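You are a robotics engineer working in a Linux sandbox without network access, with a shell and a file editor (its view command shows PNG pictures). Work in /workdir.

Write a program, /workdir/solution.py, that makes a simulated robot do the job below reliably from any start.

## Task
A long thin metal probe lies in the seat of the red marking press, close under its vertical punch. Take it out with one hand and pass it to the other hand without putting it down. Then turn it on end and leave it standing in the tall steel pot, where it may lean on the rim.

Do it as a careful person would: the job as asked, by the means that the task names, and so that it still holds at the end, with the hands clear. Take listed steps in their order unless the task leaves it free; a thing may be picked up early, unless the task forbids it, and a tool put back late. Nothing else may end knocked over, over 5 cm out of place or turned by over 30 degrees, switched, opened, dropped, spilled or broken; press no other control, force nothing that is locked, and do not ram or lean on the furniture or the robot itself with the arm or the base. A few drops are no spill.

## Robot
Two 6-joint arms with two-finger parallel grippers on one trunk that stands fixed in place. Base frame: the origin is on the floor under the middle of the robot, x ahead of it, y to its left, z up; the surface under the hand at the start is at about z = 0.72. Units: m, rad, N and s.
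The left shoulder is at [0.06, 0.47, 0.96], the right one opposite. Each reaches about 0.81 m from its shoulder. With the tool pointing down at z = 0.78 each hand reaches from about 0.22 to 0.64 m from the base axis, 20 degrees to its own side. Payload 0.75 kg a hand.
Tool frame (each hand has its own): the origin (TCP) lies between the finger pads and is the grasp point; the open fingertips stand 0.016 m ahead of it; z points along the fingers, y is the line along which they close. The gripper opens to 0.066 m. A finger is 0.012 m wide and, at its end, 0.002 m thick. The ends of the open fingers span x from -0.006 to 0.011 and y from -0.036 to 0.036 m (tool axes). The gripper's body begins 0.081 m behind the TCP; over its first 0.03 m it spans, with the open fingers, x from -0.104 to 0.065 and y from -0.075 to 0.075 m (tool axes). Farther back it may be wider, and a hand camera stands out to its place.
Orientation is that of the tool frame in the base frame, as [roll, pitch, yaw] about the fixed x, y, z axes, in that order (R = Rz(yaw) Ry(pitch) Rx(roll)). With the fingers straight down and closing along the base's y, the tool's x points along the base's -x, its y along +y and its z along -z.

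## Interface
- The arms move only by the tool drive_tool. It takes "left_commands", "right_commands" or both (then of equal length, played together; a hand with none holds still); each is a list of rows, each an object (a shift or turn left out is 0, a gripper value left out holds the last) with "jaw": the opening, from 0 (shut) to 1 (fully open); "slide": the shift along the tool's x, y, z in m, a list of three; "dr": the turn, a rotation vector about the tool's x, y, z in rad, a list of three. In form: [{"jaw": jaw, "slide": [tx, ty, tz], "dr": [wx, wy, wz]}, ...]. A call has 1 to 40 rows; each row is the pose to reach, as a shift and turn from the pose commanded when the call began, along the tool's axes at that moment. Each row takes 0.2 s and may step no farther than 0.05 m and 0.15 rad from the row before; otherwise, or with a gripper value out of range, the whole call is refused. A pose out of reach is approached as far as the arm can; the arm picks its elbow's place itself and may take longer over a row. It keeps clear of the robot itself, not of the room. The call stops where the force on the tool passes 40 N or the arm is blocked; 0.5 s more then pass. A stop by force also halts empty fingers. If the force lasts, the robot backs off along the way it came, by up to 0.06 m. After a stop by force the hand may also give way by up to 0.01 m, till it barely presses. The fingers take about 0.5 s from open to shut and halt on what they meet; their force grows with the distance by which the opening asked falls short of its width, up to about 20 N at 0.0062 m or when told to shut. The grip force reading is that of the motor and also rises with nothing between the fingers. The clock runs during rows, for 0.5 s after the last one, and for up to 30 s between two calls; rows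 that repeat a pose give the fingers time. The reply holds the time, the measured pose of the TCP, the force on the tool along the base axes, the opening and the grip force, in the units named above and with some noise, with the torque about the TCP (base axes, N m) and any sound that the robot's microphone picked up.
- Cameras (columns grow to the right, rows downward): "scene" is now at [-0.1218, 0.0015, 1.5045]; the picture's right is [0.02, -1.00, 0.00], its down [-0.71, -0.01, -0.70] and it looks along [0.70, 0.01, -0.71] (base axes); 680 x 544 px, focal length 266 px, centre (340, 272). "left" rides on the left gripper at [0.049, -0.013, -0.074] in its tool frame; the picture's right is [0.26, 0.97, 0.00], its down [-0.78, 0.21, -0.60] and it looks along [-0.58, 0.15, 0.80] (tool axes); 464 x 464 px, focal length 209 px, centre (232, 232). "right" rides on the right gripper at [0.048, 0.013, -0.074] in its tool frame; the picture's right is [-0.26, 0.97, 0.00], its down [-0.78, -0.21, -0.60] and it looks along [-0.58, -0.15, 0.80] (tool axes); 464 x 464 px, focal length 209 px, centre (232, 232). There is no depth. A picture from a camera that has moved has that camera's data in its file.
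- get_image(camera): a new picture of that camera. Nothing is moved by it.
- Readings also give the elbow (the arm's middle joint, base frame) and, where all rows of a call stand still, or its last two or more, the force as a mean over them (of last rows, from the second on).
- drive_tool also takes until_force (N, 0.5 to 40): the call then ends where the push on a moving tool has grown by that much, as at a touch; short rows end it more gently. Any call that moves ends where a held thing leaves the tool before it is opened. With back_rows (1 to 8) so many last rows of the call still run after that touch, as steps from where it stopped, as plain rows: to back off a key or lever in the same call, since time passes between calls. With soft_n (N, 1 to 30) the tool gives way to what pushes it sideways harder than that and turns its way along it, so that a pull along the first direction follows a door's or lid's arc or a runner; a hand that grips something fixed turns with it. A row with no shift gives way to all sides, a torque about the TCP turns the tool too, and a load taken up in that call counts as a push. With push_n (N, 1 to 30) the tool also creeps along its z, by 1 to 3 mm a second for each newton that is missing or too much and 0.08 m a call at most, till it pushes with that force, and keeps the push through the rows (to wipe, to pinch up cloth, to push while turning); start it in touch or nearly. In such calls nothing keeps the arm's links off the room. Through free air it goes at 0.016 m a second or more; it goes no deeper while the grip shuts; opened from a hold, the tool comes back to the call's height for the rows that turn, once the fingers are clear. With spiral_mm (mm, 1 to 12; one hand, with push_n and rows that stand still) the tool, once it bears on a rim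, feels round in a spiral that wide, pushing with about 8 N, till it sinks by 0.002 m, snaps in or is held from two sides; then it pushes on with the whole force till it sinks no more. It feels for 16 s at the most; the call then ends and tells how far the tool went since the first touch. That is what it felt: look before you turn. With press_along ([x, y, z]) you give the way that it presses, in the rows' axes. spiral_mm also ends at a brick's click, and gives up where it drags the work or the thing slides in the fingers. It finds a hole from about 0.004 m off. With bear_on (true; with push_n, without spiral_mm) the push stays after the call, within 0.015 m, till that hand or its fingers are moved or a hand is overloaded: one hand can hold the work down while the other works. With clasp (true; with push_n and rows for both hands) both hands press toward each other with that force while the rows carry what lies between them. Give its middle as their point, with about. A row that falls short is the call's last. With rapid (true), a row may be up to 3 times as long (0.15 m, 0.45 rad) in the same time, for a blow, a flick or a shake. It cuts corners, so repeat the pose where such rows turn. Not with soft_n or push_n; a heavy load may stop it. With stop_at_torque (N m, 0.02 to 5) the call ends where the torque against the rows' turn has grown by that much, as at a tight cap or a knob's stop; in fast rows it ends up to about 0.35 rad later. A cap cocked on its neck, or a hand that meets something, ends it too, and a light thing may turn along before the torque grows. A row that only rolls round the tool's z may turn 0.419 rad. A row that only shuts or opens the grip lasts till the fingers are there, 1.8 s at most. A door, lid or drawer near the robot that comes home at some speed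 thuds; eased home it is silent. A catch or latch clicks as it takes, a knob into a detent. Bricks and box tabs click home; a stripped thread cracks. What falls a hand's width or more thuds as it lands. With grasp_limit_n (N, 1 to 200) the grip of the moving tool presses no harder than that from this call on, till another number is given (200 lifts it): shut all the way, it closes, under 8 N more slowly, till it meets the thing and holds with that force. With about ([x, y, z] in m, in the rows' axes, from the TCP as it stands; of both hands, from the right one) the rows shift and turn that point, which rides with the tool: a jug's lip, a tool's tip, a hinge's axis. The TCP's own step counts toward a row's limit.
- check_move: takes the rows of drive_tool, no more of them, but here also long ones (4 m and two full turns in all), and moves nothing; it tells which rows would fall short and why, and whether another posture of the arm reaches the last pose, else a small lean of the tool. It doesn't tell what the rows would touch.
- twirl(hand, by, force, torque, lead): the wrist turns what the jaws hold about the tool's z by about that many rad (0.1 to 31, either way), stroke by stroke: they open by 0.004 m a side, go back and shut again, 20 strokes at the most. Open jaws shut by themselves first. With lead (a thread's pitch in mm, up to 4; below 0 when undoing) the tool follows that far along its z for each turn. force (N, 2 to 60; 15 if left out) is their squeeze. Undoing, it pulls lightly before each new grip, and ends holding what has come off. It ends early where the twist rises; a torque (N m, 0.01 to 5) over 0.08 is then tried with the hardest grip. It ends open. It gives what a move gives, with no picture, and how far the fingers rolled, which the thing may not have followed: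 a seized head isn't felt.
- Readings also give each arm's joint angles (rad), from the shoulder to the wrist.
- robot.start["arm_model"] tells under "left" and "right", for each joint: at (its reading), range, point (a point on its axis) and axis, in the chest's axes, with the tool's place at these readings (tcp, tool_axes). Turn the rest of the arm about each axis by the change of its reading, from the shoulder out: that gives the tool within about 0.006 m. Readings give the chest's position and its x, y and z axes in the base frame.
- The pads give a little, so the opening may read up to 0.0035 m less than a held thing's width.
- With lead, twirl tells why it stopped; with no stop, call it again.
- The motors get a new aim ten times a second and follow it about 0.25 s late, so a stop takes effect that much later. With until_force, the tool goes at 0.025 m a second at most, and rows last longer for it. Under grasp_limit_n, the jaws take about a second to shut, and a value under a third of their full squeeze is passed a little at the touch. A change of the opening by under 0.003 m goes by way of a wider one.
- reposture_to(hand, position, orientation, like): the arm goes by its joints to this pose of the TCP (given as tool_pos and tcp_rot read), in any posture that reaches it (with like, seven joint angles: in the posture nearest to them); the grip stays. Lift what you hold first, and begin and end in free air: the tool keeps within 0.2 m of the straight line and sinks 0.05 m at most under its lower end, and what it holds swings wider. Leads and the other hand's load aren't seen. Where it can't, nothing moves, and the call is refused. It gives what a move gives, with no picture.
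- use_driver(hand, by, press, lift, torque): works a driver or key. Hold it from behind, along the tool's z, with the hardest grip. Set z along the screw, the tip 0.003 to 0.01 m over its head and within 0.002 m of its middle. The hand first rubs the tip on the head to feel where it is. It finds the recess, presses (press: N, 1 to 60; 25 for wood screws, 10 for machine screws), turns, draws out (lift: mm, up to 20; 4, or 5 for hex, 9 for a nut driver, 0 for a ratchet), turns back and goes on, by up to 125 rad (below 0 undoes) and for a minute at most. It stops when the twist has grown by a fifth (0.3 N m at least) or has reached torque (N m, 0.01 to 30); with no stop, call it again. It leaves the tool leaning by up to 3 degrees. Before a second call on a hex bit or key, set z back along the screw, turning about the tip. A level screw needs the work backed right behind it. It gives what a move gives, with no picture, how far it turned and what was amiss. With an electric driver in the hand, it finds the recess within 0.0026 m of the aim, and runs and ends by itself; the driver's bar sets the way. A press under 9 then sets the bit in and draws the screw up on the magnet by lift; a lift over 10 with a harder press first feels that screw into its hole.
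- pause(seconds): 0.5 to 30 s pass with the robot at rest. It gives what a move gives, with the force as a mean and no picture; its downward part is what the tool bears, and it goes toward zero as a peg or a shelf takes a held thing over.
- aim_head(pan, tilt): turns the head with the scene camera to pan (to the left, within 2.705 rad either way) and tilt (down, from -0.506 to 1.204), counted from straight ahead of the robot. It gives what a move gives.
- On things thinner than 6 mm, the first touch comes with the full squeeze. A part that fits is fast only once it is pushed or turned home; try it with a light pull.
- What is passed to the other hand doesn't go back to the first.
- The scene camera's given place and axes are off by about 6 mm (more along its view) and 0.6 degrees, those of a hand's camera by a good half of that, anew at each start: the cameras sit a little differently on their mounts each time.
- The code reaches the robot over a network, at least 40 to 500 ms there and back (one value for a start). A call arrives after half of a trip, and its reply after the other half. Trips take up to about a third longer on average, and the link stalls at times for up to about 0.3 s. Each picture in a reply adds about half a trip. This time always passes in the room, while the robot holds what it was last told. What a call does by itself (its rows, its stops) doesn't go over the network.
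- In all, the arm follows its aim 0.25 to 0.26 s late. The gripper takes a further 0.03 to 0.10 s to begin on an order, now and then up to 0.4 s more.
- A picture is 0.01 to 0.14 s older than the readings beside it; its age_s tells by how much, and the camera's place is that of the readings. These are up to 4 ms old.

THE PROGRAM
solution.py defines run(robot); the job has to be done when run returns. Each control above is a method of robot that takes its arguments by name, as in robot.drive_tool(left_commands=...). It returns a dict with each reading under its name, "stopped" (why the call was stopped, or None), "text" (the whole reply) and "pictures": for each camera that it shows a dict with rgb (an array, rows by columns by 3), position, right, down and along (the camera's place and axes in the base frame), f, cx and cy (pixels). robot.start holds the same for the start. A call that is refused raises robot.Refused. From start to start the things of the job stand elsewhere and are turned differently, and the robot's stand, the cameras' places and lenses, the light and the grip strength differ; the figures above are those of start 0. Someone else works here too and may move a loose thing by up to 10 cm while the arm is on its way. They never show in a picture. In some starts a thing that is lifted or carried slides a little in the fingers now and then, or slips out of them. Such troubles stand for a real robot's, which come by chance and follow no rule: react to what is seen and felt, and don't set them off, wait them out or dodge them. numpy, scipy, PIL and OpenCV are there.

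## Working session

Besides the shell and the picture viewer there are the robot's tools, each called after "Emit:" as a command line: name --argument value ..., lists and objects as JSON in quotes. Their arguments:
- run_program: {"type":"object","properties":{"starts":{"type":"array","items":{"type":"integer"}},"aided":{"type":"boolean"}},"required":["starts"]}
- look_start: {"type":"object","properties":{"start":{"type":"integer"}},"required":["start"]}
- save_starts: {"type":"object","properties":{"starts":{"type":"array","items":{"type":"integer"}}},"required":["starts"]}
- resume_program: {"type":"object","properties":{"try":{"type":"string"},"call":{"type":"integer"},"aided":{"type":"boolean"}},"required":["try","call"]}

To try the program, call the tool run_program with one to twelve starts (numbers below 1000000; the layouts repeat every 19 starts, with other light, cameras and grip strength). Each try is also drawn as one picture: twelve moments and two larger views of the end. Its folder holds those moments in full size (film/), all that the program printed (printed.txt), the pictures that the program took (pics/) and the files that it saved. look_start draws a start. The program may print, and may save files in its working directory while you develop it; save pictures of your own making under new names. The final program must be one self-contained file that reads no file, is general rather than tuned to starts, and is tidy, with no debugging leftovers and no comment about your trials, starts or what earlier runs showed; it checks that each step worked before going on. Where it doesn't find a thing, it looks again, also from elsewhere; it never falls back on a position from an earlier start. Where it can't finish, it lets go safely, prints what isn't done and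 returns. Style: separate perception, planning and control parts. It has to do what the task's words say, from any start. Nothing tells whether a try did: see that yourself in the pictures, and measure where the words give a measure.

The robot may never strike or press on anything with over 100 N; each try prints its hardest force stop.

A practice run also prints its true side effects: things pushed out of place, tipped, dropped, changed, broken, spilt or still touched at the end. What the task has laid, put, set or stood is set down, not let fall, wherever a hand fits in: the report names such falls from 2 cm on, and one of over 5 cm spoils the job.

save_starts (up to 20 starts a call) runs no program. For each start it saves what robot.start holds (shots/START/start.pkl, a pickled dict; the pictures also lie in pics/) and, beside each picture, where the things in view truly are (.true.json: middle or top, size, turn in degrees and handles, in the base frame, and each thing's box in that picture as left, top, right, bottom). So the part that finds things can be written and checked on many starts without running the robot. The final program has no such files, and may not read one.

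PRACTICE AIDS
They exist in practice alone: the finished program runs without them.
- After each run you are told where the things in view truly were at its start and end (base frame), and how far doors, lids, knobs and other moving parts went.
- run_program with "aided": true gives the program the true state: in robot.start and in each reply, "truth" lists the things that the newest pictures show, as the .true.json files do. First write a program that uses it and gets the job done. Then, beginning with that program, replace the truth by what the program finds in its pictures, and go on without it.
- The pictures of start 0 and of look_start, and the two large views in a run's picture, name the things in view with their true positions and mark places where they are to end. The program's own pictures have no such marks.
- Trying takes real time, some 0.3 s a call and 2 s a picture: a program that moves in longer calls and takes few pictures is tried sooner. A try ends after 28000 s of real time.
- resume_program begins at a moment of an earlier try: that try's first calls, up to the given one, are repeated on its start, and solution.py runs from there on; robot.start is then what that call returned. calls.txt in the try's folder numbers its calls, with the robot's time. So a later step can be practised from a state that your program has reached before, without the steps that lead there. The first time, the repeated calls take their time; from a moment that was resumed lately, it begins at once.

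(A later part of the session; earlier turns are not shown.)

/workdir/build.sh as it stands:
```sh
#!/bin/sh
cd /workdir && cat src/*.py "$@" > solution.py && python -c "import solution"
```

Emit:
run_program --starts '[0,1,3,4,6,13]' --aided true

```text
start 0: the program ran to its end; ended at 195 s after 101 calls; force stops 0; side effects: none; picture: runs/016_start0/film.png
truly, at the start (base frame, m): metal probe middle [0.63, -0.185, 0.762], turned -90.0 degrees; steel pot middle [0.477, 0.102, 0.775], turned -72.0 degrees; press lever middle [0.634, -0.219, 1.01], turned to -0.0 degrees (shut 0.0, open 85.0); press ram middle [0.63, -0.185, 0.892], slid to -0.0 (shut 0.0, open 0.038); lid middle [0.665, 0.018, 0.863], turned -90.0 degrees; oil bottle middle [0.665, 0.018, 0.794], turned -90.0 degrees
truly, at the end (base frame, m): metal probe middle [0.495, 0.108, 0.816], turned -167.0 degrees; steel pot middle [0.477, 0.102, 0.775], turned -72.0 degrees; spanner middle [0.335, 0.675, 0.725], turned -90.0 degrees; chip brush middle [0.483, 0.51, 0.727], turned -84.0 degrees; oilstone middle [0.56, 0.55, 0.731], turned -95.0 degrees
truly, parts that move: press lever turns from 0 (shut) to 85 (open) degrees: -0 at the start, -0 to -0 on the way, -0 at the end; press ram slides from 0 (shut) to 38 (open) mm: -0 at the start, -0 to -0 on the way, -0 at the end; left bench drawer slides from 0 (shut) to 340 (open) mm: 0 at the start, 0 to 0 on the way, 0 at the end; spindle speed dial turns from 0 (shut) to 120 (open) degrees: 60 at the start, 60 to 60 on the way, 60 at the end; emergency stop slides from 0 (shut) to 8 (open) mm: 0 at the start, 0 to 0 on the way, 0 at the end; probe feed button slides from 0 (shut) to 4 (open) mm: -0 at the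 start, -0 to -0 on the way, -0 at the end; clamp valve turns from 0 (shut) to 60 (open) degrees: 0 at the start, 0 to 0 on the way, 0 at the end; spindle stop button slides from 0 (shut) to 4 (open) mm: -0 at the start, -0 to -0 on the way, -0 at the end
STAGED ('left', 'bring_over_pot', 1, 0.6)
Setback: the probe slipped out of the left hand.
Done: the probe stands in the pot.

start 1: the program ran to its end; ended at 209 s after 96 calls; force stops 0; side effects: none; picture: runs/016_start1/film.png
truly, at the start (base frame, m): metal probe middle [0.63, -0.385, 0.762], turned -90.0 degrees; steel pot middle [0.37, 0.3, 0.775], turned -80.0 degrees; lid middle [0.665, 0.094, 0.863], turned -90.0 degrees; chip brush middle [0.483, 0.31, 0.727], turned -84.0 degrees; oil bottle middle [0.665, 0.094, 0.794], turned -90.0 degrees; press lever middle [0.634, -0.419, 1.01], turned to -0.0 degrees (shut 0.0, open 85.0); collet middle [0.65, 0.164, 0.738], turned -90.0 degrees; press ram middle [0.63, -0.385, 0.892], slid to -0.0 (shut 0.0, open 0.038); oilstone middle [0.56, 0.35, 0.731], turned -95.0 degrees; left bench drawer middle [0.332, 0.277, 0.603], slid to 0.0 (shut 0.0, open 0.34); collet middle [0.65, 0.271, 0.741], turned -90.0 degrees
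truly, at the end (base frame, m): metal probe middle [0.352, 0.292, 0.815], turned 27.0 degrees; steel pot middle [0.37, 0.3, 0.775], turned -80.0 degrees; steel cup middle [0.285, 0.675, 0.745], turned -90.0 degrees; spanner middle [0.335, 0.475, 0.725], turned -90.0 degrees; press lever middle [0.634, -0.419, 1.01], turned to -0.0 degrees (shut 0.0, open 85.0); press ram middle [0.63, -0.385, 0.892], slid to -0.0 (shut 0.0, open 0.038); probe rest middle [0.595, 0.62, 0.736], turned -90.0 degrees
truly, parts that move: press lever turns from 0 (shut) to 85 (open) degrees: -0 at the start, -0 to -0 on the way, -0 at the end; press ram slides from 0 (shut) to 38 (open) mm: -0 at the start, -0 to -0 on the way, -0 at the end; left bench drawer slides from 0 (shut) to 340 (open) mm: 0 at the start, 0 to 0 on the way, 0 at the end; spindle start button slides from 0 (shut) to 4 (open) mm: -0 at the start, -0 to -0 on the way, -0 at the end; spindle stop button slides from 0 (shut) to 4 (open) mm: -0 at the start, -0 to -0 on the way, -0 at the end; emergency stop slides from 0 (shut) to 8 (open) mm: 0 at the start, 0 to 0 on the way, 0 at the end; spindle speed dial turns from 0 (shut) to 120 (open) degrees: 60 at the start, 60 to 60 on the way, 60 at the end; probe feed button slides from 0 (shut) to 4 (open) mm: -0 at the start, -0 to -0 on the way, -0 at the end
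STAGED ('right', 'offer', 1, 0.3)
Setback: the probe slipped out of the right hand.
Done: the probe stands in the pot.

start 3: the program ran to its end; ended at 212 s after 102 calls; force stops 0; side effects: none; picture: runs/016_start3/film.png
truly, at the start (base frame, m): metal probe middle [0.668, -0.223, 0.762], turned -135.0 degrees; steel pot middle [0.709, 0.216, 0.775], turned -74.0 degrees
truly, at the end (base frame, m): metal probe middle [0.69, 0.224, 0.816], turned -14.0 degrees; steel pot middle [0.709, 0.216, 0.775], turned -74.0 degrees
truly, parts that move: press lever turns from 0 (shut) to 85 (open) degrees: -0 at the start, -0 to -0 on the way, -0 at the end; press ram slides from 0 (shut) to 38 (open) mm: -0 at the start, -0 to -0 on the way, -0 at the end; air supply valve turns from 0 (shut) to 90 (open) degrees: 90 at the start, 90 to 90 on the way, 90 at the end; pressure knob turns from 0 (shut) to 180 (open) degrees: 90 at the start, 90 to 90 on the way, 90 at the end; clamp valve turns from 0 (shut) to 60 (open) degrees: 0 at the start, 0 to 0 on the way, 0 at the end; probe feed button slides from 0 (shut) to 4 (open) mm: -0 at the start, -0 to -0 on the way, -0 at the end; right bench drawer slides from 0 (shut) to 340 (open) mm: 0 at the start, 0 to 0 on the way, 0 at the end; left bench drawer slides from 0 (shut) to 340 (open) mm: 0 at the start, 0 to 0 on the way, 0 at the end
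STAGED ('right', 'take_out', 3, 0.5)
Setback: the probe slipped out of the right hand.
Done: the probe stands in the pot.

start 4: the program ran to its end; ended at 204 s after 102 calls; force stops 0; side effects: none; picture: runs/016_start4/film.png
truly, at the start (base frame, m): metal probe middle [0.58, -0.435, 0.762], turned -90.0 degrees; steel pot middle [0.34, 0.171, 0.775], turned 31.0 degrees; lid middle [0.615, 0.04, 0.863], turned -90.0 degrees; press lever middle [0.584, -0.469, 1.01], turned to -0.0 degrees (shut 0.0, open 85.0); oil bottle middle [0.615, 0.04, 0.794], turned -90.0 degrees; chip brush middle [0.433, 0.26, 0.727], turned -84.0 degrees; press ram middle [0.58, -0.435, 0.892], slid to -0.0 (shut 0.0, open 0.038); collet middle [0.6, 0.11, 0.738], turned -90.0 degrees; collet middle [0.6, 0.217, 0.741], turned -90.0 degrees; oilstone middle [0.51, 0.3, 0.731], turned -95.0 degrees; emergency stop middle [0.725, 0.035, 0.824], slid to 0.0 (shut 0.0, open 0.008); collet middle [0.6, 0.253, 0.741], turned -90.0 degrees; collet rack middle [0.6, 0.235, 0.731], turned -90.0 degrees; spindle stop button middle [0.72, 0.095, 0.804], slid to -0.0 (shut 0.0, open 0.004); spindle start button middle [0.72, 0.145, 0.804], slid to -0.0 (shut 0.0, open 0.004); spindle speed dial middle [0.722, -0.04, 0.807], turned to 60.0 degrees (shut 0.0, open 120.0)
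truly, at the end (base frame, m): metal probe middle [0.359, 0.174, 0.816], turned -162.0 degrees; steel pot middle [0.34, 0.171, 0.775], turned 31.0 degrees; press lever middle [0.584, -0.469, 1.01], turned to -0.0 degrees (shut 0.0, open 85.0); steel cup middle [0.235, 0.625, 0.745], turned -90.0 degrees; press ram middle [0.58, -0.435, 0.892], slid to -0.0 (shut 0.0, open 0.038); spanner middle [0.285, 0.425, 0.725], turned -90.0 degrees; probe rest middle [0.545, 0.57, 0.736], turned -90.0 degrees
truly, parts that move: press lever turns from 0 (shut) to 85 (open) degrees: -0 at the start, -0 to -0 on the way, -0 at the end; press ram slides from 0 (shut) to 38 (open) mm: -0 at the start, -0 to -0 on the way, -0 at the end; emergency stop slides from 0 (shut) to 8 (open) mm: 0 at the start, 0 to 0 on the way, 0 at the end; spindle stop button slides from 0 (shut) to 4 (open) mm: -0 at the start, -0 to -0 on the way, -0 at the end; spindle start button slides from 0 (shut) to 4 (open) mm: -0 at the start, -0 to -0 on the way, -0 at the end; spindle speed dial turns from 0 (shut) to 120 (open) degrees: 60 at the start, 60 to 60 on the way, 60 at the end; probe feed button slides from 0 (shut) to 4 (open) mm: -0 at the start, -0 to -0 on the way, -0 at the end; clamp valve turns from 0 (shut) to 60 (open) degrees: 0 at the start, 0 to 0 on the way, 0 at the end
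STAGED ('left', 'bring_over_pot', 2, 0.9)
Setback: the probe slipped out of the left hand.
Done: the probe stands in the pot.

start 6: the program ran to its end; ended at 296 s after 147 calls; force stops 0; side effects: none; picture: runs/016_start6/film.png
truly, at the start (base frame, m): metal probe middle [0.668, -0.223, 0.762], turned -135.0 degrees; steel pot middle [0.697, 0.214, 0.775], turned -34.0 degrees
truly, at the end (base frame, m): metal probe middle [0.677, 0.217, 0.816], turned -14.0 degrees; steel pot middle [0.697, 0.214, 0.775], turned -34.0 degrees
truly, parts that move: press lever turns from 0 (shut) to 85 (open) degrees: -0 at the start, -0 to -0 on the way, -0 at the end; press ram slides from 0 (shut) to 38 (open) mm: -0 at the start, -0 to -0 on the way, -0 at the end; air supply valve turns from 0 (shut) to 90 (open) degrees: 90 at the start, 90 to 90 on the way, 90 at the end; pressure knob turns from 0 (shut) to 180 (open) degrees: 90 at the start, 90 to 90 on the way, 90 at the end; clamp valve turns from 0 (shut) to 60 (open) degrees: 0 at the start, 0 to 0 on the way, 0 at the end; probe feed button slides from 0 (shut) to 4 (open) mm: -0 at the start, -0 to -0 on the way, -0 at the end; right bench drawer slides from 0 (shut) to 340 (open) mm: 0 at the start, 0 to 0 on the way, 0 at the end; left bench drawer slides from 0 (shut) to 340 (open) mm: 0 at the start, 0 to 0 on the way, 0 at the end
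STAGED ('right', 'offer', 1, 1.0)
Setback: the probe slipped out of the right hand.
Done: the probe stands in the pot.

start 13: the program ran to its end; ended at 239 s after 105 calls; force stops 0; side effects: none; picture: runs/016_start13/film.png
truly, at the start (base frame, m): metal probe middle [0.68, -0.235, 0.762], turned -90.0 degrees; steel pot middle [0.43, 0.202, 0.775], turned -28.0 degrees; lid middle [0.715, -0.013, 0.863], turned -90.0 degrees; right bench drawer middle [0.382, -0.038, 0.603], slid to 0.0 (shut 0.0, open 0.34)
truly, at the end (base frame, m): metal probe middle [0.447, 0.211, 0.815], turned -152.0 degrees; steel pot middle [0.43, 0.202, 0.775], turned -28.0 degrees; spanner middle [0.385, 0.625, 0.725], turned -90.0 degrees; steel cup middle [0.335, 0.825, 0.745], turned -90.0 degrees; chip brush middle [0.533, 0.46, 0.727], turned -84.0 degrees
truly, parts that move: right bench drawer slides from 0 (shut) to 340 (open) mm: 0 at the start, 0 to 0 on the way, 0 at the end; emergency stop slides from 0 (shut) to 8 (open) mm: 0 at the start, 0 to 0 on the way, 0 at the end; spindle speed dial turns from 0 (shut) to 120 (open) degrees: 60 at the start, 60 to 60 on the way, 60 at the end; spindle stop button slides from 0 (shut) to 4 (open) mm: -0 at the start, -0 to -0 on the way, -0 at the end; press ram slides from 0 (shut) to 38 (open) mm: -0 at the start, -0 to -0 on the way, -0 at the end; press lever turns from 0 (shut) to 85 (open) degrees: -0 at the start, -0 to -0 on the way, -0 at the end; clamp valve turns from 0 (shut) to 60 (open) degrees: 0 at the start, 0 to 0 on the way, 0 at the end; probe feed button slides from 0 (shut) to 4 (open) mm: -0 at the start, -0 to -0 on the way, -0 at the end
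STAGED ('left', 'bring_over_pot', 1, 0.1)
Setback: the probe slipped out of the left hand.
Done: the probe stands in the pot.
```

```bash
cd /workdir && ./build.sh && grep -n -i "development\|pickle\|open(\|print(" solution.py
```

```text
1071:    def open(self, width=OPEN):
1123:        print(f"Not done: {', '.join(missing)}." if missing else "Done: the probe stands in the pot.")
1234:        arm.open(0.022)
1260:        right.open()
1321:        arm.open()
1373:        arm.open(0.032)
1422:            arm.open(0.022)
1425:        arm.open()
1433:            arm.open()
1444:        print(f"Setback: {setback}.")
```

Emit:
run_program --starts '[38,39,40,41,42,43,44,45,46,48]'

```text
start 38: the program ran to its end; ended at 132 s after 63 calls; force stops 0; side effects: none; picture: runs/017_start38/film.png
truly, at the start (base frame, m): metal probe middle [0.63, -0.185, 0.762], turned -90.0 degrees; steel pot middle [0.477, 0.102, 0.775], turned -72.0 degrees; press lever middle [0.634, -0.219, 1.01], turned to -0.0 degrees (shut 0.0, open 85.0); press ram middle [0.63, -0.185, 0.892], slid to -0.0 (shut 0.0, open 0.038); lid middle [0.665, 0.018, 0.863], turned -90.0 degrees; oil bottle middle [0.665, 0.018, 0.794], turned -90.0 degrees
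truly, at the end (base frame, m): metal probe middle [0.479, 0.121, 0.816], turned -90.0 degrees; steel pot middle [0.477, 0.102, 0.775], turned -72.0 degrees; spanner middle [0.335, 0.675, 0.725], turned -90.0 degrees; chip brush middle [0.483, 0.51, 0.727], turned -84.0 degrees; oilstone middle [0.56, 0.55, 0.731], turned -95.0 degrees
truly, parts that move: press lever turns from 0 (shut) to 85 (open) degrees: -0 at the start, -0 to -0 on the way, -0 at the end; press ram slides from 0 (shut) to 38 (open) mm: -0 at the start, -0 to -0 on the way, -0 at the end; left bench drawer slides from 0 (shut) to 340 (open) mm: 0 at the start, 0 to 0 on the way, 0 at the end; spindle speed dial turns from 0 (shut) to 120 (open) degrees: 60 at the start, 60 to 60 on the way, 60 at the end; emergency stop slides from 0 (shut) to 8 (open) mm: 0 at the start, 0 to 0 on the way, 0 at the end; probe feed button slides from 0 (shut) to 4 (open) mm: -0 at the start, -0 to -0 on the way, -0 at the end; clamp valve turns from 0 (shut) to 60 (open) degrees: 0 at the start, 0 to 0 on the way, 0 at the end; spindle stop button slides from 0 (shut) to 4 (open) mm: -0 at the start, -0 to -0 on the way, -0 at the end
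Done: the probe stands in the pot.

start 39: the program ran to its end; ended at 162 s after 68 calls; force stops 0; side effects: none; picture: runs/017_start39/film.png
truly, at the start (base frame, m): metal probe middle [0.63, -0.385, 0.762], turned -90.0 degrees; steel pot middle [0.37, 0.3, 0.775], turned -80.0 degrees; chip brush middle [0.483, 0.31, 0.727], turned -84.0 degrees; lid middle [0.665, 0.094, 0.863], turned -90.0 degrees; oil bottle middle [0.665, 0.094, 0.794], turned -90.0 degrees; press lever middle [0.634, -0.419, 1.01], turned to -0.0 degrees (shut 0.0, open 85.0); collet middle [0.65, 0.164, 0.738], turned -90.0 degrees; oilstone middle [0.56, 0.35, 0.731], turned -95.0 degrees; left bench drawer middle [0.332, 0.277, 0.603], slid to 0.0 (shut 0.0, open 0.34); collet middle [0.65, 0.271, 0.741], turned -90.0 degrees; spanner middle [0.335, 0.475, 0.725], turned -90.0 degrees
truly, at the end (base frame, m): metal probe middle [0.352, 0.293, 0.815], turned 26.0 degrees; steel pot middle [0.37, 0.3, 0.775], turned -80.0 degrees; steel cup middle [0.285, 0.675, 0.745], turned -90.0 degrees; spanner middle [0.335, 0.475, 0.725], turned -90.0 degrees; press lever middle [0.634, -0.419, 1.01], turned to -0.0 degrees (shut 0.0, open 85.0); press ram middle [0.63, -0.385, 0.892], slid to -0.0 (shut 0.0, open 0.038); probe rest middle [0.595, 0.62, 0.736], turned -90.0 degrees
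truly, parts that move: press lever turns from 0 (shut) to 85 (open) degrees: -0 at the start, -0 to -0 on the way, -0 at the end; left bench drawer slides from 0 (shut) to 340 (open) mm: 0 at the start, 0 to 0 on the way, 0 at the end; press ram slides from 0 (shut) to 38 (open) mm: -0 at the start, -0 to -0 on the way, -0 at the end; spindle start button slides from 0 (shut) to 4 (open) mm: -0 at the start, -0 to -0 on the way, -0 at the end; spindle stop button slides from 0 (shut) to 4 (open) mm: -0 at the start, -0 to -0 on the way, -0 at the end; emergency stop slides from 0 (shut) to 8 (open) mm: 0 at the start, 0 to 0 on the way, 0 at the end; spindle speed dial turns from 0 (shut) to 120 (open) degrees: 60 at the start, 60 to 60 on the way, 60 at the end; probe feed button slides from 0 (shut) to 4 (open) mm: -0 at the start, -0 to -0 on the way, -0 at the end
Done: the probe stands in the pot.

start 40: the program ran to its end; ended at 122 s after 61 calls; force stops 0; side effects: none; picture: runs/017_start40/film.png
truly, at the start (base frame, m): metal probe middle [0.68, -0.235, 0.762], turned -90.0 degrees; steel pot middle [0.42, 0.14, 0.775], turned -52.0 degrees
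truly, at the end (base frame, m): metal probe middle [0.423, 0.159, 0.816], turned -106.0 degrees; steel pot middle [0.42, 0.14, 0.775], turned -52.0 degrees; spanner middle [0.385, 0.625, 0.725], turned -90.0 degrees; chip brush middle [0.533, 0.46, 0.727], turned -84.0 degrees; steel cup middle [0.335, 0.825, 0.745], turned -90.0 degrees
truly, parts that move: emergency stop slides from 0 (shut) to 8 (open) mm: 0 at the start, 0 to 0 on the way, 0 at the end; spindle speed dial turns from 0 (shut) to 120 (open) degrees: 60 at the start, 60 to 60 on the way, 60 at the end; spindle stop button slides from 0 (shut) to 4 (open) mm: -0 at the start, -0 to -0 on the way, -0 at the end; press ram slides from 0 (shut) to 38 (open) mm: -0 at the start, -0 to -0 on the way, -0 at the end; press lever turns from 0 (shut) to 85 (open) degrees: -0 at the start, -0 to -0 on the way, -0 at the end; clamp valve turns from 0 (shut) to 60 (open) degrees: 0 at the start, 0 to 0 on the way, 0 at the end; probe feed button slides from 0 (shut) to 4 (open) mm: -0 at the start, -0 to -0 on the way, -0 at the end; air supply valve turns from 0 (shut) to 90 (open) degrees: 90 at the start, 90 to 90 on the way, 90 at the end
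Done: the probe stands in the pot.

start 41: the program ran to its end; ended at 135 s after 72 calls; force stops 0; side effects: none; picture: runs/017_start41/film.png
truly, at the start (base frame, m): metal probe middle [0.668, -0.223, 0.762], turned -135.0 degrees; steel pot middle [0.709, 0.216, 0.775], turned -74.0 degrees
truly, at the end (base frame, m): metal probe middle [0.691, 0.225, 0.815], turned -19.0 degrees; steel pot middle [0.709, 0.216, 0.775], turned -74.0 degrees
truly, parts that move: press lever turns from 0 (shut) to 85 (open) degrees: -0 at the start, -0 to -0 on the way, -0 at the end; press ram slides from 0 (shut) to 38 (open) mm: -0 at the start, -0 to -0 on the way, -0 at the end; air supply valve turns from 0 (shut) to 90 (open) degrees: 90 at the start, 90 to 90 on the way, 90 at the end; pressure knob turns from 0 (shut) to 180 (open) degrees: 90 at the start, 90 to 90 on the way, 90 at the end; clamp valve turns from 0 (shut) to 60 (open) degrees: 0 at the start, 0 to 0 on the way, 0 at the end; probe feed button slides from 0 (shut) to 4 (open) mm: -0 at the start, -0 to -0 on the way, -0 at the end; right bench drawer slides from 0 (shut) to 340 (open) mm: 0 at the start, 0 to 0 on the way, 0 at the end; left bench drawer slides from 0 (shut) to 340 (open) mm: 0 at the start, 0 to 0 on the way, 0 at the end
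Done: the probe stands in the pot.

start 42: the program ran to its end; ended at 121 s after 62 calls; force stops 0; side effects: none; picture: runs/017_start42/film.png
truly, at the start (base frame, m): metal probe middle [0.58, -0.435, 0.762], turned -90.0 degrees; steel pot middle [0.34, 0.171, 0.775], turned 31.0 degrees; press lever middle [0.584, -0.469, 1.01], turned to -0.0 degrees (shut 0.0, open 85.0); lid middle [0.615, 0.04, 0.863], turned -90.0 degrees; press ram middle [0.58, -0.435, 0.892], slid to -0.0 (shut 0.0, open 0.038); oil bottle middle [0.615, 0.04, 0.794], turned -90.0 degrees; chip brush middle [0.433, 0.26, 0.727], turned -84.0 degrees; collet middle [0.6, 0.11, 0.738], turned -90.0 degrees; collet middle [0.6, 0.217, 0.741], turned -90.0 degrees; oilstone middle [0.51, 0.3, 0.731], turned -95.0 degrees; clamp valve middle [0.722, -0.19, 0.816], turned to 0.0 degrees (shut 0.0, open 60.0); emergency stop middle [0.725, 0.035, 0.824], slid to 0.0 (shut 0.0, open 0.008); collet rack middle [0.6, 0.235, 0.731], turned -90.0 degrees; collet middle [0.6, 0.254, 0.741], turned -90.0 degrees; spindle stop button middle [0.72, 0.095, 0.804], slid to -0.0 (shut 0.0, open 0.004); spindle speed dial middle [0.722, -0.04, 0.807], turned to 60.0 degrees (shut 0.0, open 120.0)
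truly, at the end (base frame, m): metal probe middle [0.345, 0.19, 0.816], turned -105.0 degrees; steel pot middle [0.34, 0.171, 0.775], turned 31.0 degrees; press lever middle [0.584, -0.469, 1.01], turned to -0.0 degrees (shut 0.0, open 85.0); steel cup middle [0.235, 0.625, 0.745], turned -90.0 degrees; press ram middle [0.58, -0.435, 0.892], slid to -0.0 (shut 0.0, open 0.038); spanner middle [0.285, 0.425, 0.725], turned -90.0 degrees; probe rest middle [0.545, 0.57, 0.736], turned -90.0 degrees
truly, parts that move: press lever turns from 0 (shut) to 85 (open) degrees: -0 at the start, -0 to -0 on the way, -0 at the end; press ram slides from 0 (shut) to 38 (open) mm: -0 at the start, -0 to -0 on the way, -0 at the end; clamp valve turns from 0 (shut) to 60 (open) degrees: 0 at the start, 0 to 0 on the way, 0 at the end; emergency stop slides from 0 (shut) to 8 (open) mm: 0 at the start, 0 to 0 on the way, 0 at the end; spindle stop button slides from 0 (shut) to 4 (open) mm: -0 at the start, -0 to -0 on the way, -0 at the end; spindle speed dial turns from 0 (shut) to 120 (open) degrees: 60 at the start, 60 to 60 on the way, 60 at the end; probe feed button slides from 0 (shut) to 4 (open) mm: -0 at the start, -0 to -0 on the way, -0 at the end; spindle start button slides from 0 (shut) to 4 (open) mm: -0 at the start, -0 to -0 on the way, -0 at the end
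Done: the probe stands in the pot.

start 43: the program ran to its end; ended at 119 s after 64 calls; force stops 0; side effects: none; picture: runs/017_start43/film.png
truly, at the start (base frame, m): metal probe middle [0.63, -0.385, 0.762], turned -90.0 degrees; steel pot middle [0.406, 0.303, 0.775], turned 177.0 degrees; chip brush middle [0.483, 0.31, 0.727], turned -84.0 degrees; lid middle [0.665, 0.092, 0.863], turned -90.0 degrees; oil bottle middle [0.665, 0.092, 0.794], turned -90.0 degrees; oilstone middle [0.56, 0.35, 0.731], turned -95.0 degrees; collet middle [0.65, 0.162, 0.738], turned -90.0 degrees
truly, at the end (base frame, m): metal probe middle [0.388, 0.296, 0.815], turned 23.0 degrees; steel pot middle [0.406, 0.303, 0.775], turned 177.0 degrees; steel cup middle [0.285, 0.675, 0.745], turned -90.0 degrees; spanner middle [0.335, 0.475, 0.725], turned -90.0 degrees; press lever middle [0.634, -0.419, 1.01], turned to -0.0 degrees (shut 0.0, open 85.0); press ram middle [0.63, -0.385, 0.892], slid to -0.0 (shut 0.0, open 0.038); probe rest middle [0.595, 0.62, 0.736], turned -90.0 degrees
truly, parts that move: press lever turns from 0 (shut) to 85 (open) degrees: -0 at the start, -0 to -0 on the way, -0 at the end; press ram slides from 0 (shut) to 38 (open) mm: -0 at the start, -0 to -0 on the way, -0 at the end; spindle start button slides from 0 (shut) to 4 (open) mm: -0 at the start, -0 to -0 on the way, -0 at the end; spindle stop button slides from 0 (shut) to 4 (open) mm: -0 at the start, -0 to -0 on the way, -0 at the end; emergency stop slides from 0 (shut) to 8 (open) mm: 0 at the start, 0 to 0 on the way, 0 at the end; spindle speed dial turns from 0 (shut) to 120 (open) degrees: 60 at the start, 60 to 60 on the way, 60 at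 the end; probe feed button slides from 0 (shut) to 4 (open) mm: -0 at the start, -0 to -0 on the way, -0 at the end; clamp valve turns from 0 (shut) to 60 (open) degrees: 0 at the start, 0 to 0 on the way, 0 at the end
Done: the probe stands in the pot.

start 44: the program ran to its end; ended at 125 s after 65 calls; force stops 0; side effects: none; picture: runs/017_start44/film.png
truly, at the start (base frame, m): metal probe middle [0.668, -0.223, 0.762], turned -135.0 degrees; steel pot middle [0.696, 0.214, 0.775], turned -34.0 degrees
truly, at the end (base frame, m): metal probe middle [0.677, 0.218, 0.816], turned -13.0 degrees; steel pot middle [0.696, 0.214, 0.775], turned -34.0 degrees
truly, parts that move: press lever turns from 0 (shut) to 85 (open) degrees: -0 at the start, -0 to -0 on the way, -0 at the end; press ram slides from 0 (shut) to 38 (open) mm: -0 at the start, -0 to -0 on the way, -0 at the end; air supply valve turns from 0 (shut) to 90 (open) degrees: 90 at the start, 90 to 90 on the way, 90 at the end; pressure knob turns from 0 (shut) to 180 (open) degrees: 90 at the start, 90 to 90 on the way, 90 at the end; clamp valve turns from 0 (shut) to 60 (open) degrees: 0 at the start, 0 to 0 on the way, 0 at the end; probe feed button slides from 0 (shut) to 4 (open) mm: -0 at the start, -0 to -0 on the way, -0 at the end; right bench drawer slides from 0 (shut) to 340 (open) mm: 0 at the start, 0 to 0 on the way, 0 at the end; left bench drawer slides from 0 (shut) to 340 (open) mm: 0 at the start, 0 to 0 on the way, 0 at the end
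Done: the probe stands in the pot.

start 45: the program ran to its end; ended at 127 s after 65 calls; force stops 0; side effects: none; picture: runs/017_start45/film.png
truly, at the start (base frame, m): metal probe middle [0.58, -0.385, 0.762], turned -90.0 degrees; steel pot middle [0.317, 0.2, 0.775], turned 109.0 degrees; lid middle [0.615, 0.098, 0.863], turned -90.0 degrees; press lever middle [0.584, -0.419, 1.01], turned to -0.0 degrees (shut 0.0, open 85.0); press ram middle [0.58, -0.385, 0.892], slid to -0.0 (shut 0.0, open 0.038); oil bottle middle [0.615, 0.098, 0.794], turned -90.0 degrees; chip brush middle [0.433, 0.31, 0.727], turned -84.0 degrees; collet middle [0.6, 0.168, 0.738], turned -90.0 degrees; emergency stop middle [0.725, 0.085, 0.824], slid to 0.0 (shut 0.0, open 0.008); spindle speed dial middle [0.722, 0.01, 0.807], turned to 60.0 degrees (shut 0.0, open 120.0); collet middle [0.6, 0.275, 0.741], turned -90.0 degrees; spindle stop button middle [0.72, 0.145, 0.804], slid to -0.0 (shut 0.0, open 0.004); oilstone middle [0.51, 0.35, 0.731], turned -95.0 degrees; probe feed button middle [0.72, -0.065, 0.804], slid to -0.0 (shut 0.0, open 0.004)
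truly, at the end (base frame, m): metal probe middle [0.32, 0.219, 0.815], turned -100.0 degrees; steel pot middle [0.317, 0.2, 0.775], turned 109.0 degrees; press lever middle [0.584, -0.419, 1.01], turned to -0.0 degrees (shut 0.0, open 85.0); steel cup middle [0.235, 0.675, 0.745], turned -90.0 degrees; spanner middle [0.285, 0.475, 0.725], turned -90.0 degrees; press ram middle [0.58, -0.385, 0.892], slid to -0.0 (shut 0.0, open 0.038); probe rest middle [0.545, 0.62, 0.736], turned -90.0 degrees; oilstone middle [0.51, 0.35, 0.731], turned -95.0 degrees; chip brush middle [0.433, 0.31, 0.727], turned -84.0 degrees
truly, parts that move: press lever turns from 0 (shut) to 85 (open) degrees: -0 at the start, -0 to -0 on the way, -0 at the end; press ram slides from 0 (shut) to 38 (open) mm: -0 at the start, -0 to -0 on the way, -0 at the end; emergency stop slides from 0 (shut) to 8 (open) mm: 0 at the start, 0 to 0 on the way, 0 at the end; spindle speed dial turns from 0 (shut) to 120 (open) degrees: 60 at the start, 60 to 60 on the way, 60 at the end; spindle stop button slides from 0 (shut) to 4 (open) mm: -0 at the start, -0 to -0 on the way, -0 at the end; probe feed button slides from 0 (shut) to 4 (open) mm: -0 at the start, -0 to -0 on the way, -0 at the end; spindle start button slides from 0 (shut) to 4 (open) mm: -0 at the start, -0 to -0 on the way, -0 at the end; clamp valve turns from 0 (shut) to 60 (open) degrees: 0 at the start, 0 to 0 on the way, 0 at the end
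Done: the probe stands in the pot.

start 46: the program ran to its end; ended at 137 s after 69 calls; force stops 0; side effects: none; picture: runs/017_start46/film.png
truly, at the start (base frame, m): metal probe middle [0.68, -0.235, 0.762], turned -90.0 degrees; steel pot middle [0.483, 0.215, 0.775], turned 57.0 degrees; press lever middle [0.684, -0.269, 1.01], turned to -0.0 degrees (shut 0.0, open 85.0); press ram middle [0.68, -0.235, 0.892], slid to -0.0 (shut 0.0, open 0.038); lid middle [0.715, 0.243, 0.863], turned -90.0 degrees
truly, at the end (base frame, m): metal probe middle [0.486, 0.234, 0.815], turned -94.0 degrees; steel pot middle [0.483, 0.215, 0.775], turned 57.0 degrees; spanner middle [0.385, 0.625, 0.725], turned -90.0 degrees; steel cup middle [0.335, 0.825, 0.745], turned -90.0 degrees; chip brush middle [0.533, 0.46, 0.727], turned -84.0 degrees
truly, parts that move: press lever turns from 0 (shut) to 85 (open) degrees: -0 at the start, -0 to -0 on the way, -0 at the end; press ram slides from 0 (shut) to 38 (open) mm: -0 at the start, -0 to -0 on the way, -0 at the end; emergency stop slides from 0 (shut) to 8 (open) mm: 0 at the start, 0 to 0 on the way, 0 at the end; spindle speed dial turns from 0 (shut) to 120 (open) degrees: 60 at the start, 60 to 60 on the way, 60 at the end; spindle stop button slides from 0 (shut) to 4 (open) mm: -0 at the start, -0 to -0 on the way, -0 at the end; probe feed button slides from 0 (shut) to 4 (open) mm: -0 at the start, -0 to -0 on the way, -0 at the end; right bench drawer slides from 0 (shut) to 340 (open) mm: 0 at the start, 0 to 0 on the way, 0 at the end; clamp valve turns from 0 (shut) to 60 (open) degrees: 0 at the start, 0 to 0 on the way, 0 at the end
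Done: the probe stands in the pot.

start 48: the program ran to its end; ended at 118 s after 62 calls; force stops 0; side effects: none; picture: runs/017_start48/film.png
truly, at the start (base frame, m): metal probe middle [0.63, -0.185, 0.762], turned -90.0 degrees; steel pot middle [0.48, 0.292, 0.775], turned 143.0 degrees; lid middle [0.665, 0.245, 0.863], turned -90.0 degrees
truly, at the end (base frame, m): metal probe middle [0.464, 0.282, 0.816], turned 27.0 degrees; steel pot middle [0.48, 0.292, 0.775], turned 142.0 degrees; spanner middle [0.335, 0.675, 0.725], turned -90.0 degrees; chip brush middle [0.483, 0.51, 0.727], turned -84.0 degrees; oilstone middle [0.56, 0.55, 0.731], turned -95.0 degrees; steel cup middle [0.285, 0.875, 0.745], turned -90.0 degrees
truly, parts that move: spindle speed dial turns from 0 (shut) to 120 (open) degrees: 60 at the start, 60 to 60 on the way, 60 at the end; emergency stop slides from 0 (shut) to 8 (open) mm: 0 at the start, 0 to 0 on the way, 0 at the end; probe feed button slides from 0 (shut) to 4 (open) mm: -0 at the start, -0 to -0 on the way, -0 at the end; clamp valve turns from 0 (shut) to 60 (open) degrees: 0 at the start, 0 to 0 on the way, 0 at the end; spindle stop button slides from 0 (shut) to 4 (open) mm: -0 at the start, -0 to -0 on the way, -0 at the end; spindle start button slides from 0 (shut) to 4 (open) mm: -0 at the start, -0 to -0 on the way, -0 at the end; press ram slides from 0 (shut) to 38 (open) mm: -0 at the start, -0 to -0 on the way, -0 at the end; press lever turns from 0 (shut) to 85 (open) degrees: -0 at the start, -0 to -0 on the way, -0 at the end
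Done: the probe stands in the pot.
```

```bash
cd /workdir && cat src/*.py | cmp - solution.py && echo "solution.py is the clean build" && ls runs | tail -12 && for d in runs/017_*; do echo "$d: $(cat $d/printed.txt)"; done
```

```text
solution.py is the clean build
016_start4
016_start6
017_start38
017_start39
017_start40
017_start41
017_start42
017_start43
017_start44
017_start45
017_start46
017_start48
runs/017_start38: Done: the probe stands in the pot.
runs/017_start39: Done: the probe stands in the pot.
runs/017_start40: Done: the probe stands in the pot.
runs/017_start41: Done: the probe stands in the pot.
runs/017_start42: Done: the probe stands in the pot.
runs/017_start43: Done: the probe stands in the pot.
runs/017_start44: Done: the probe stands in the pot.
runs/017_start45: Done: the probe stands in the pot.
runs/017_start46: Done: the probe stands in the pot.
runs/017_start48: Done: the probe stands in the pot.
```

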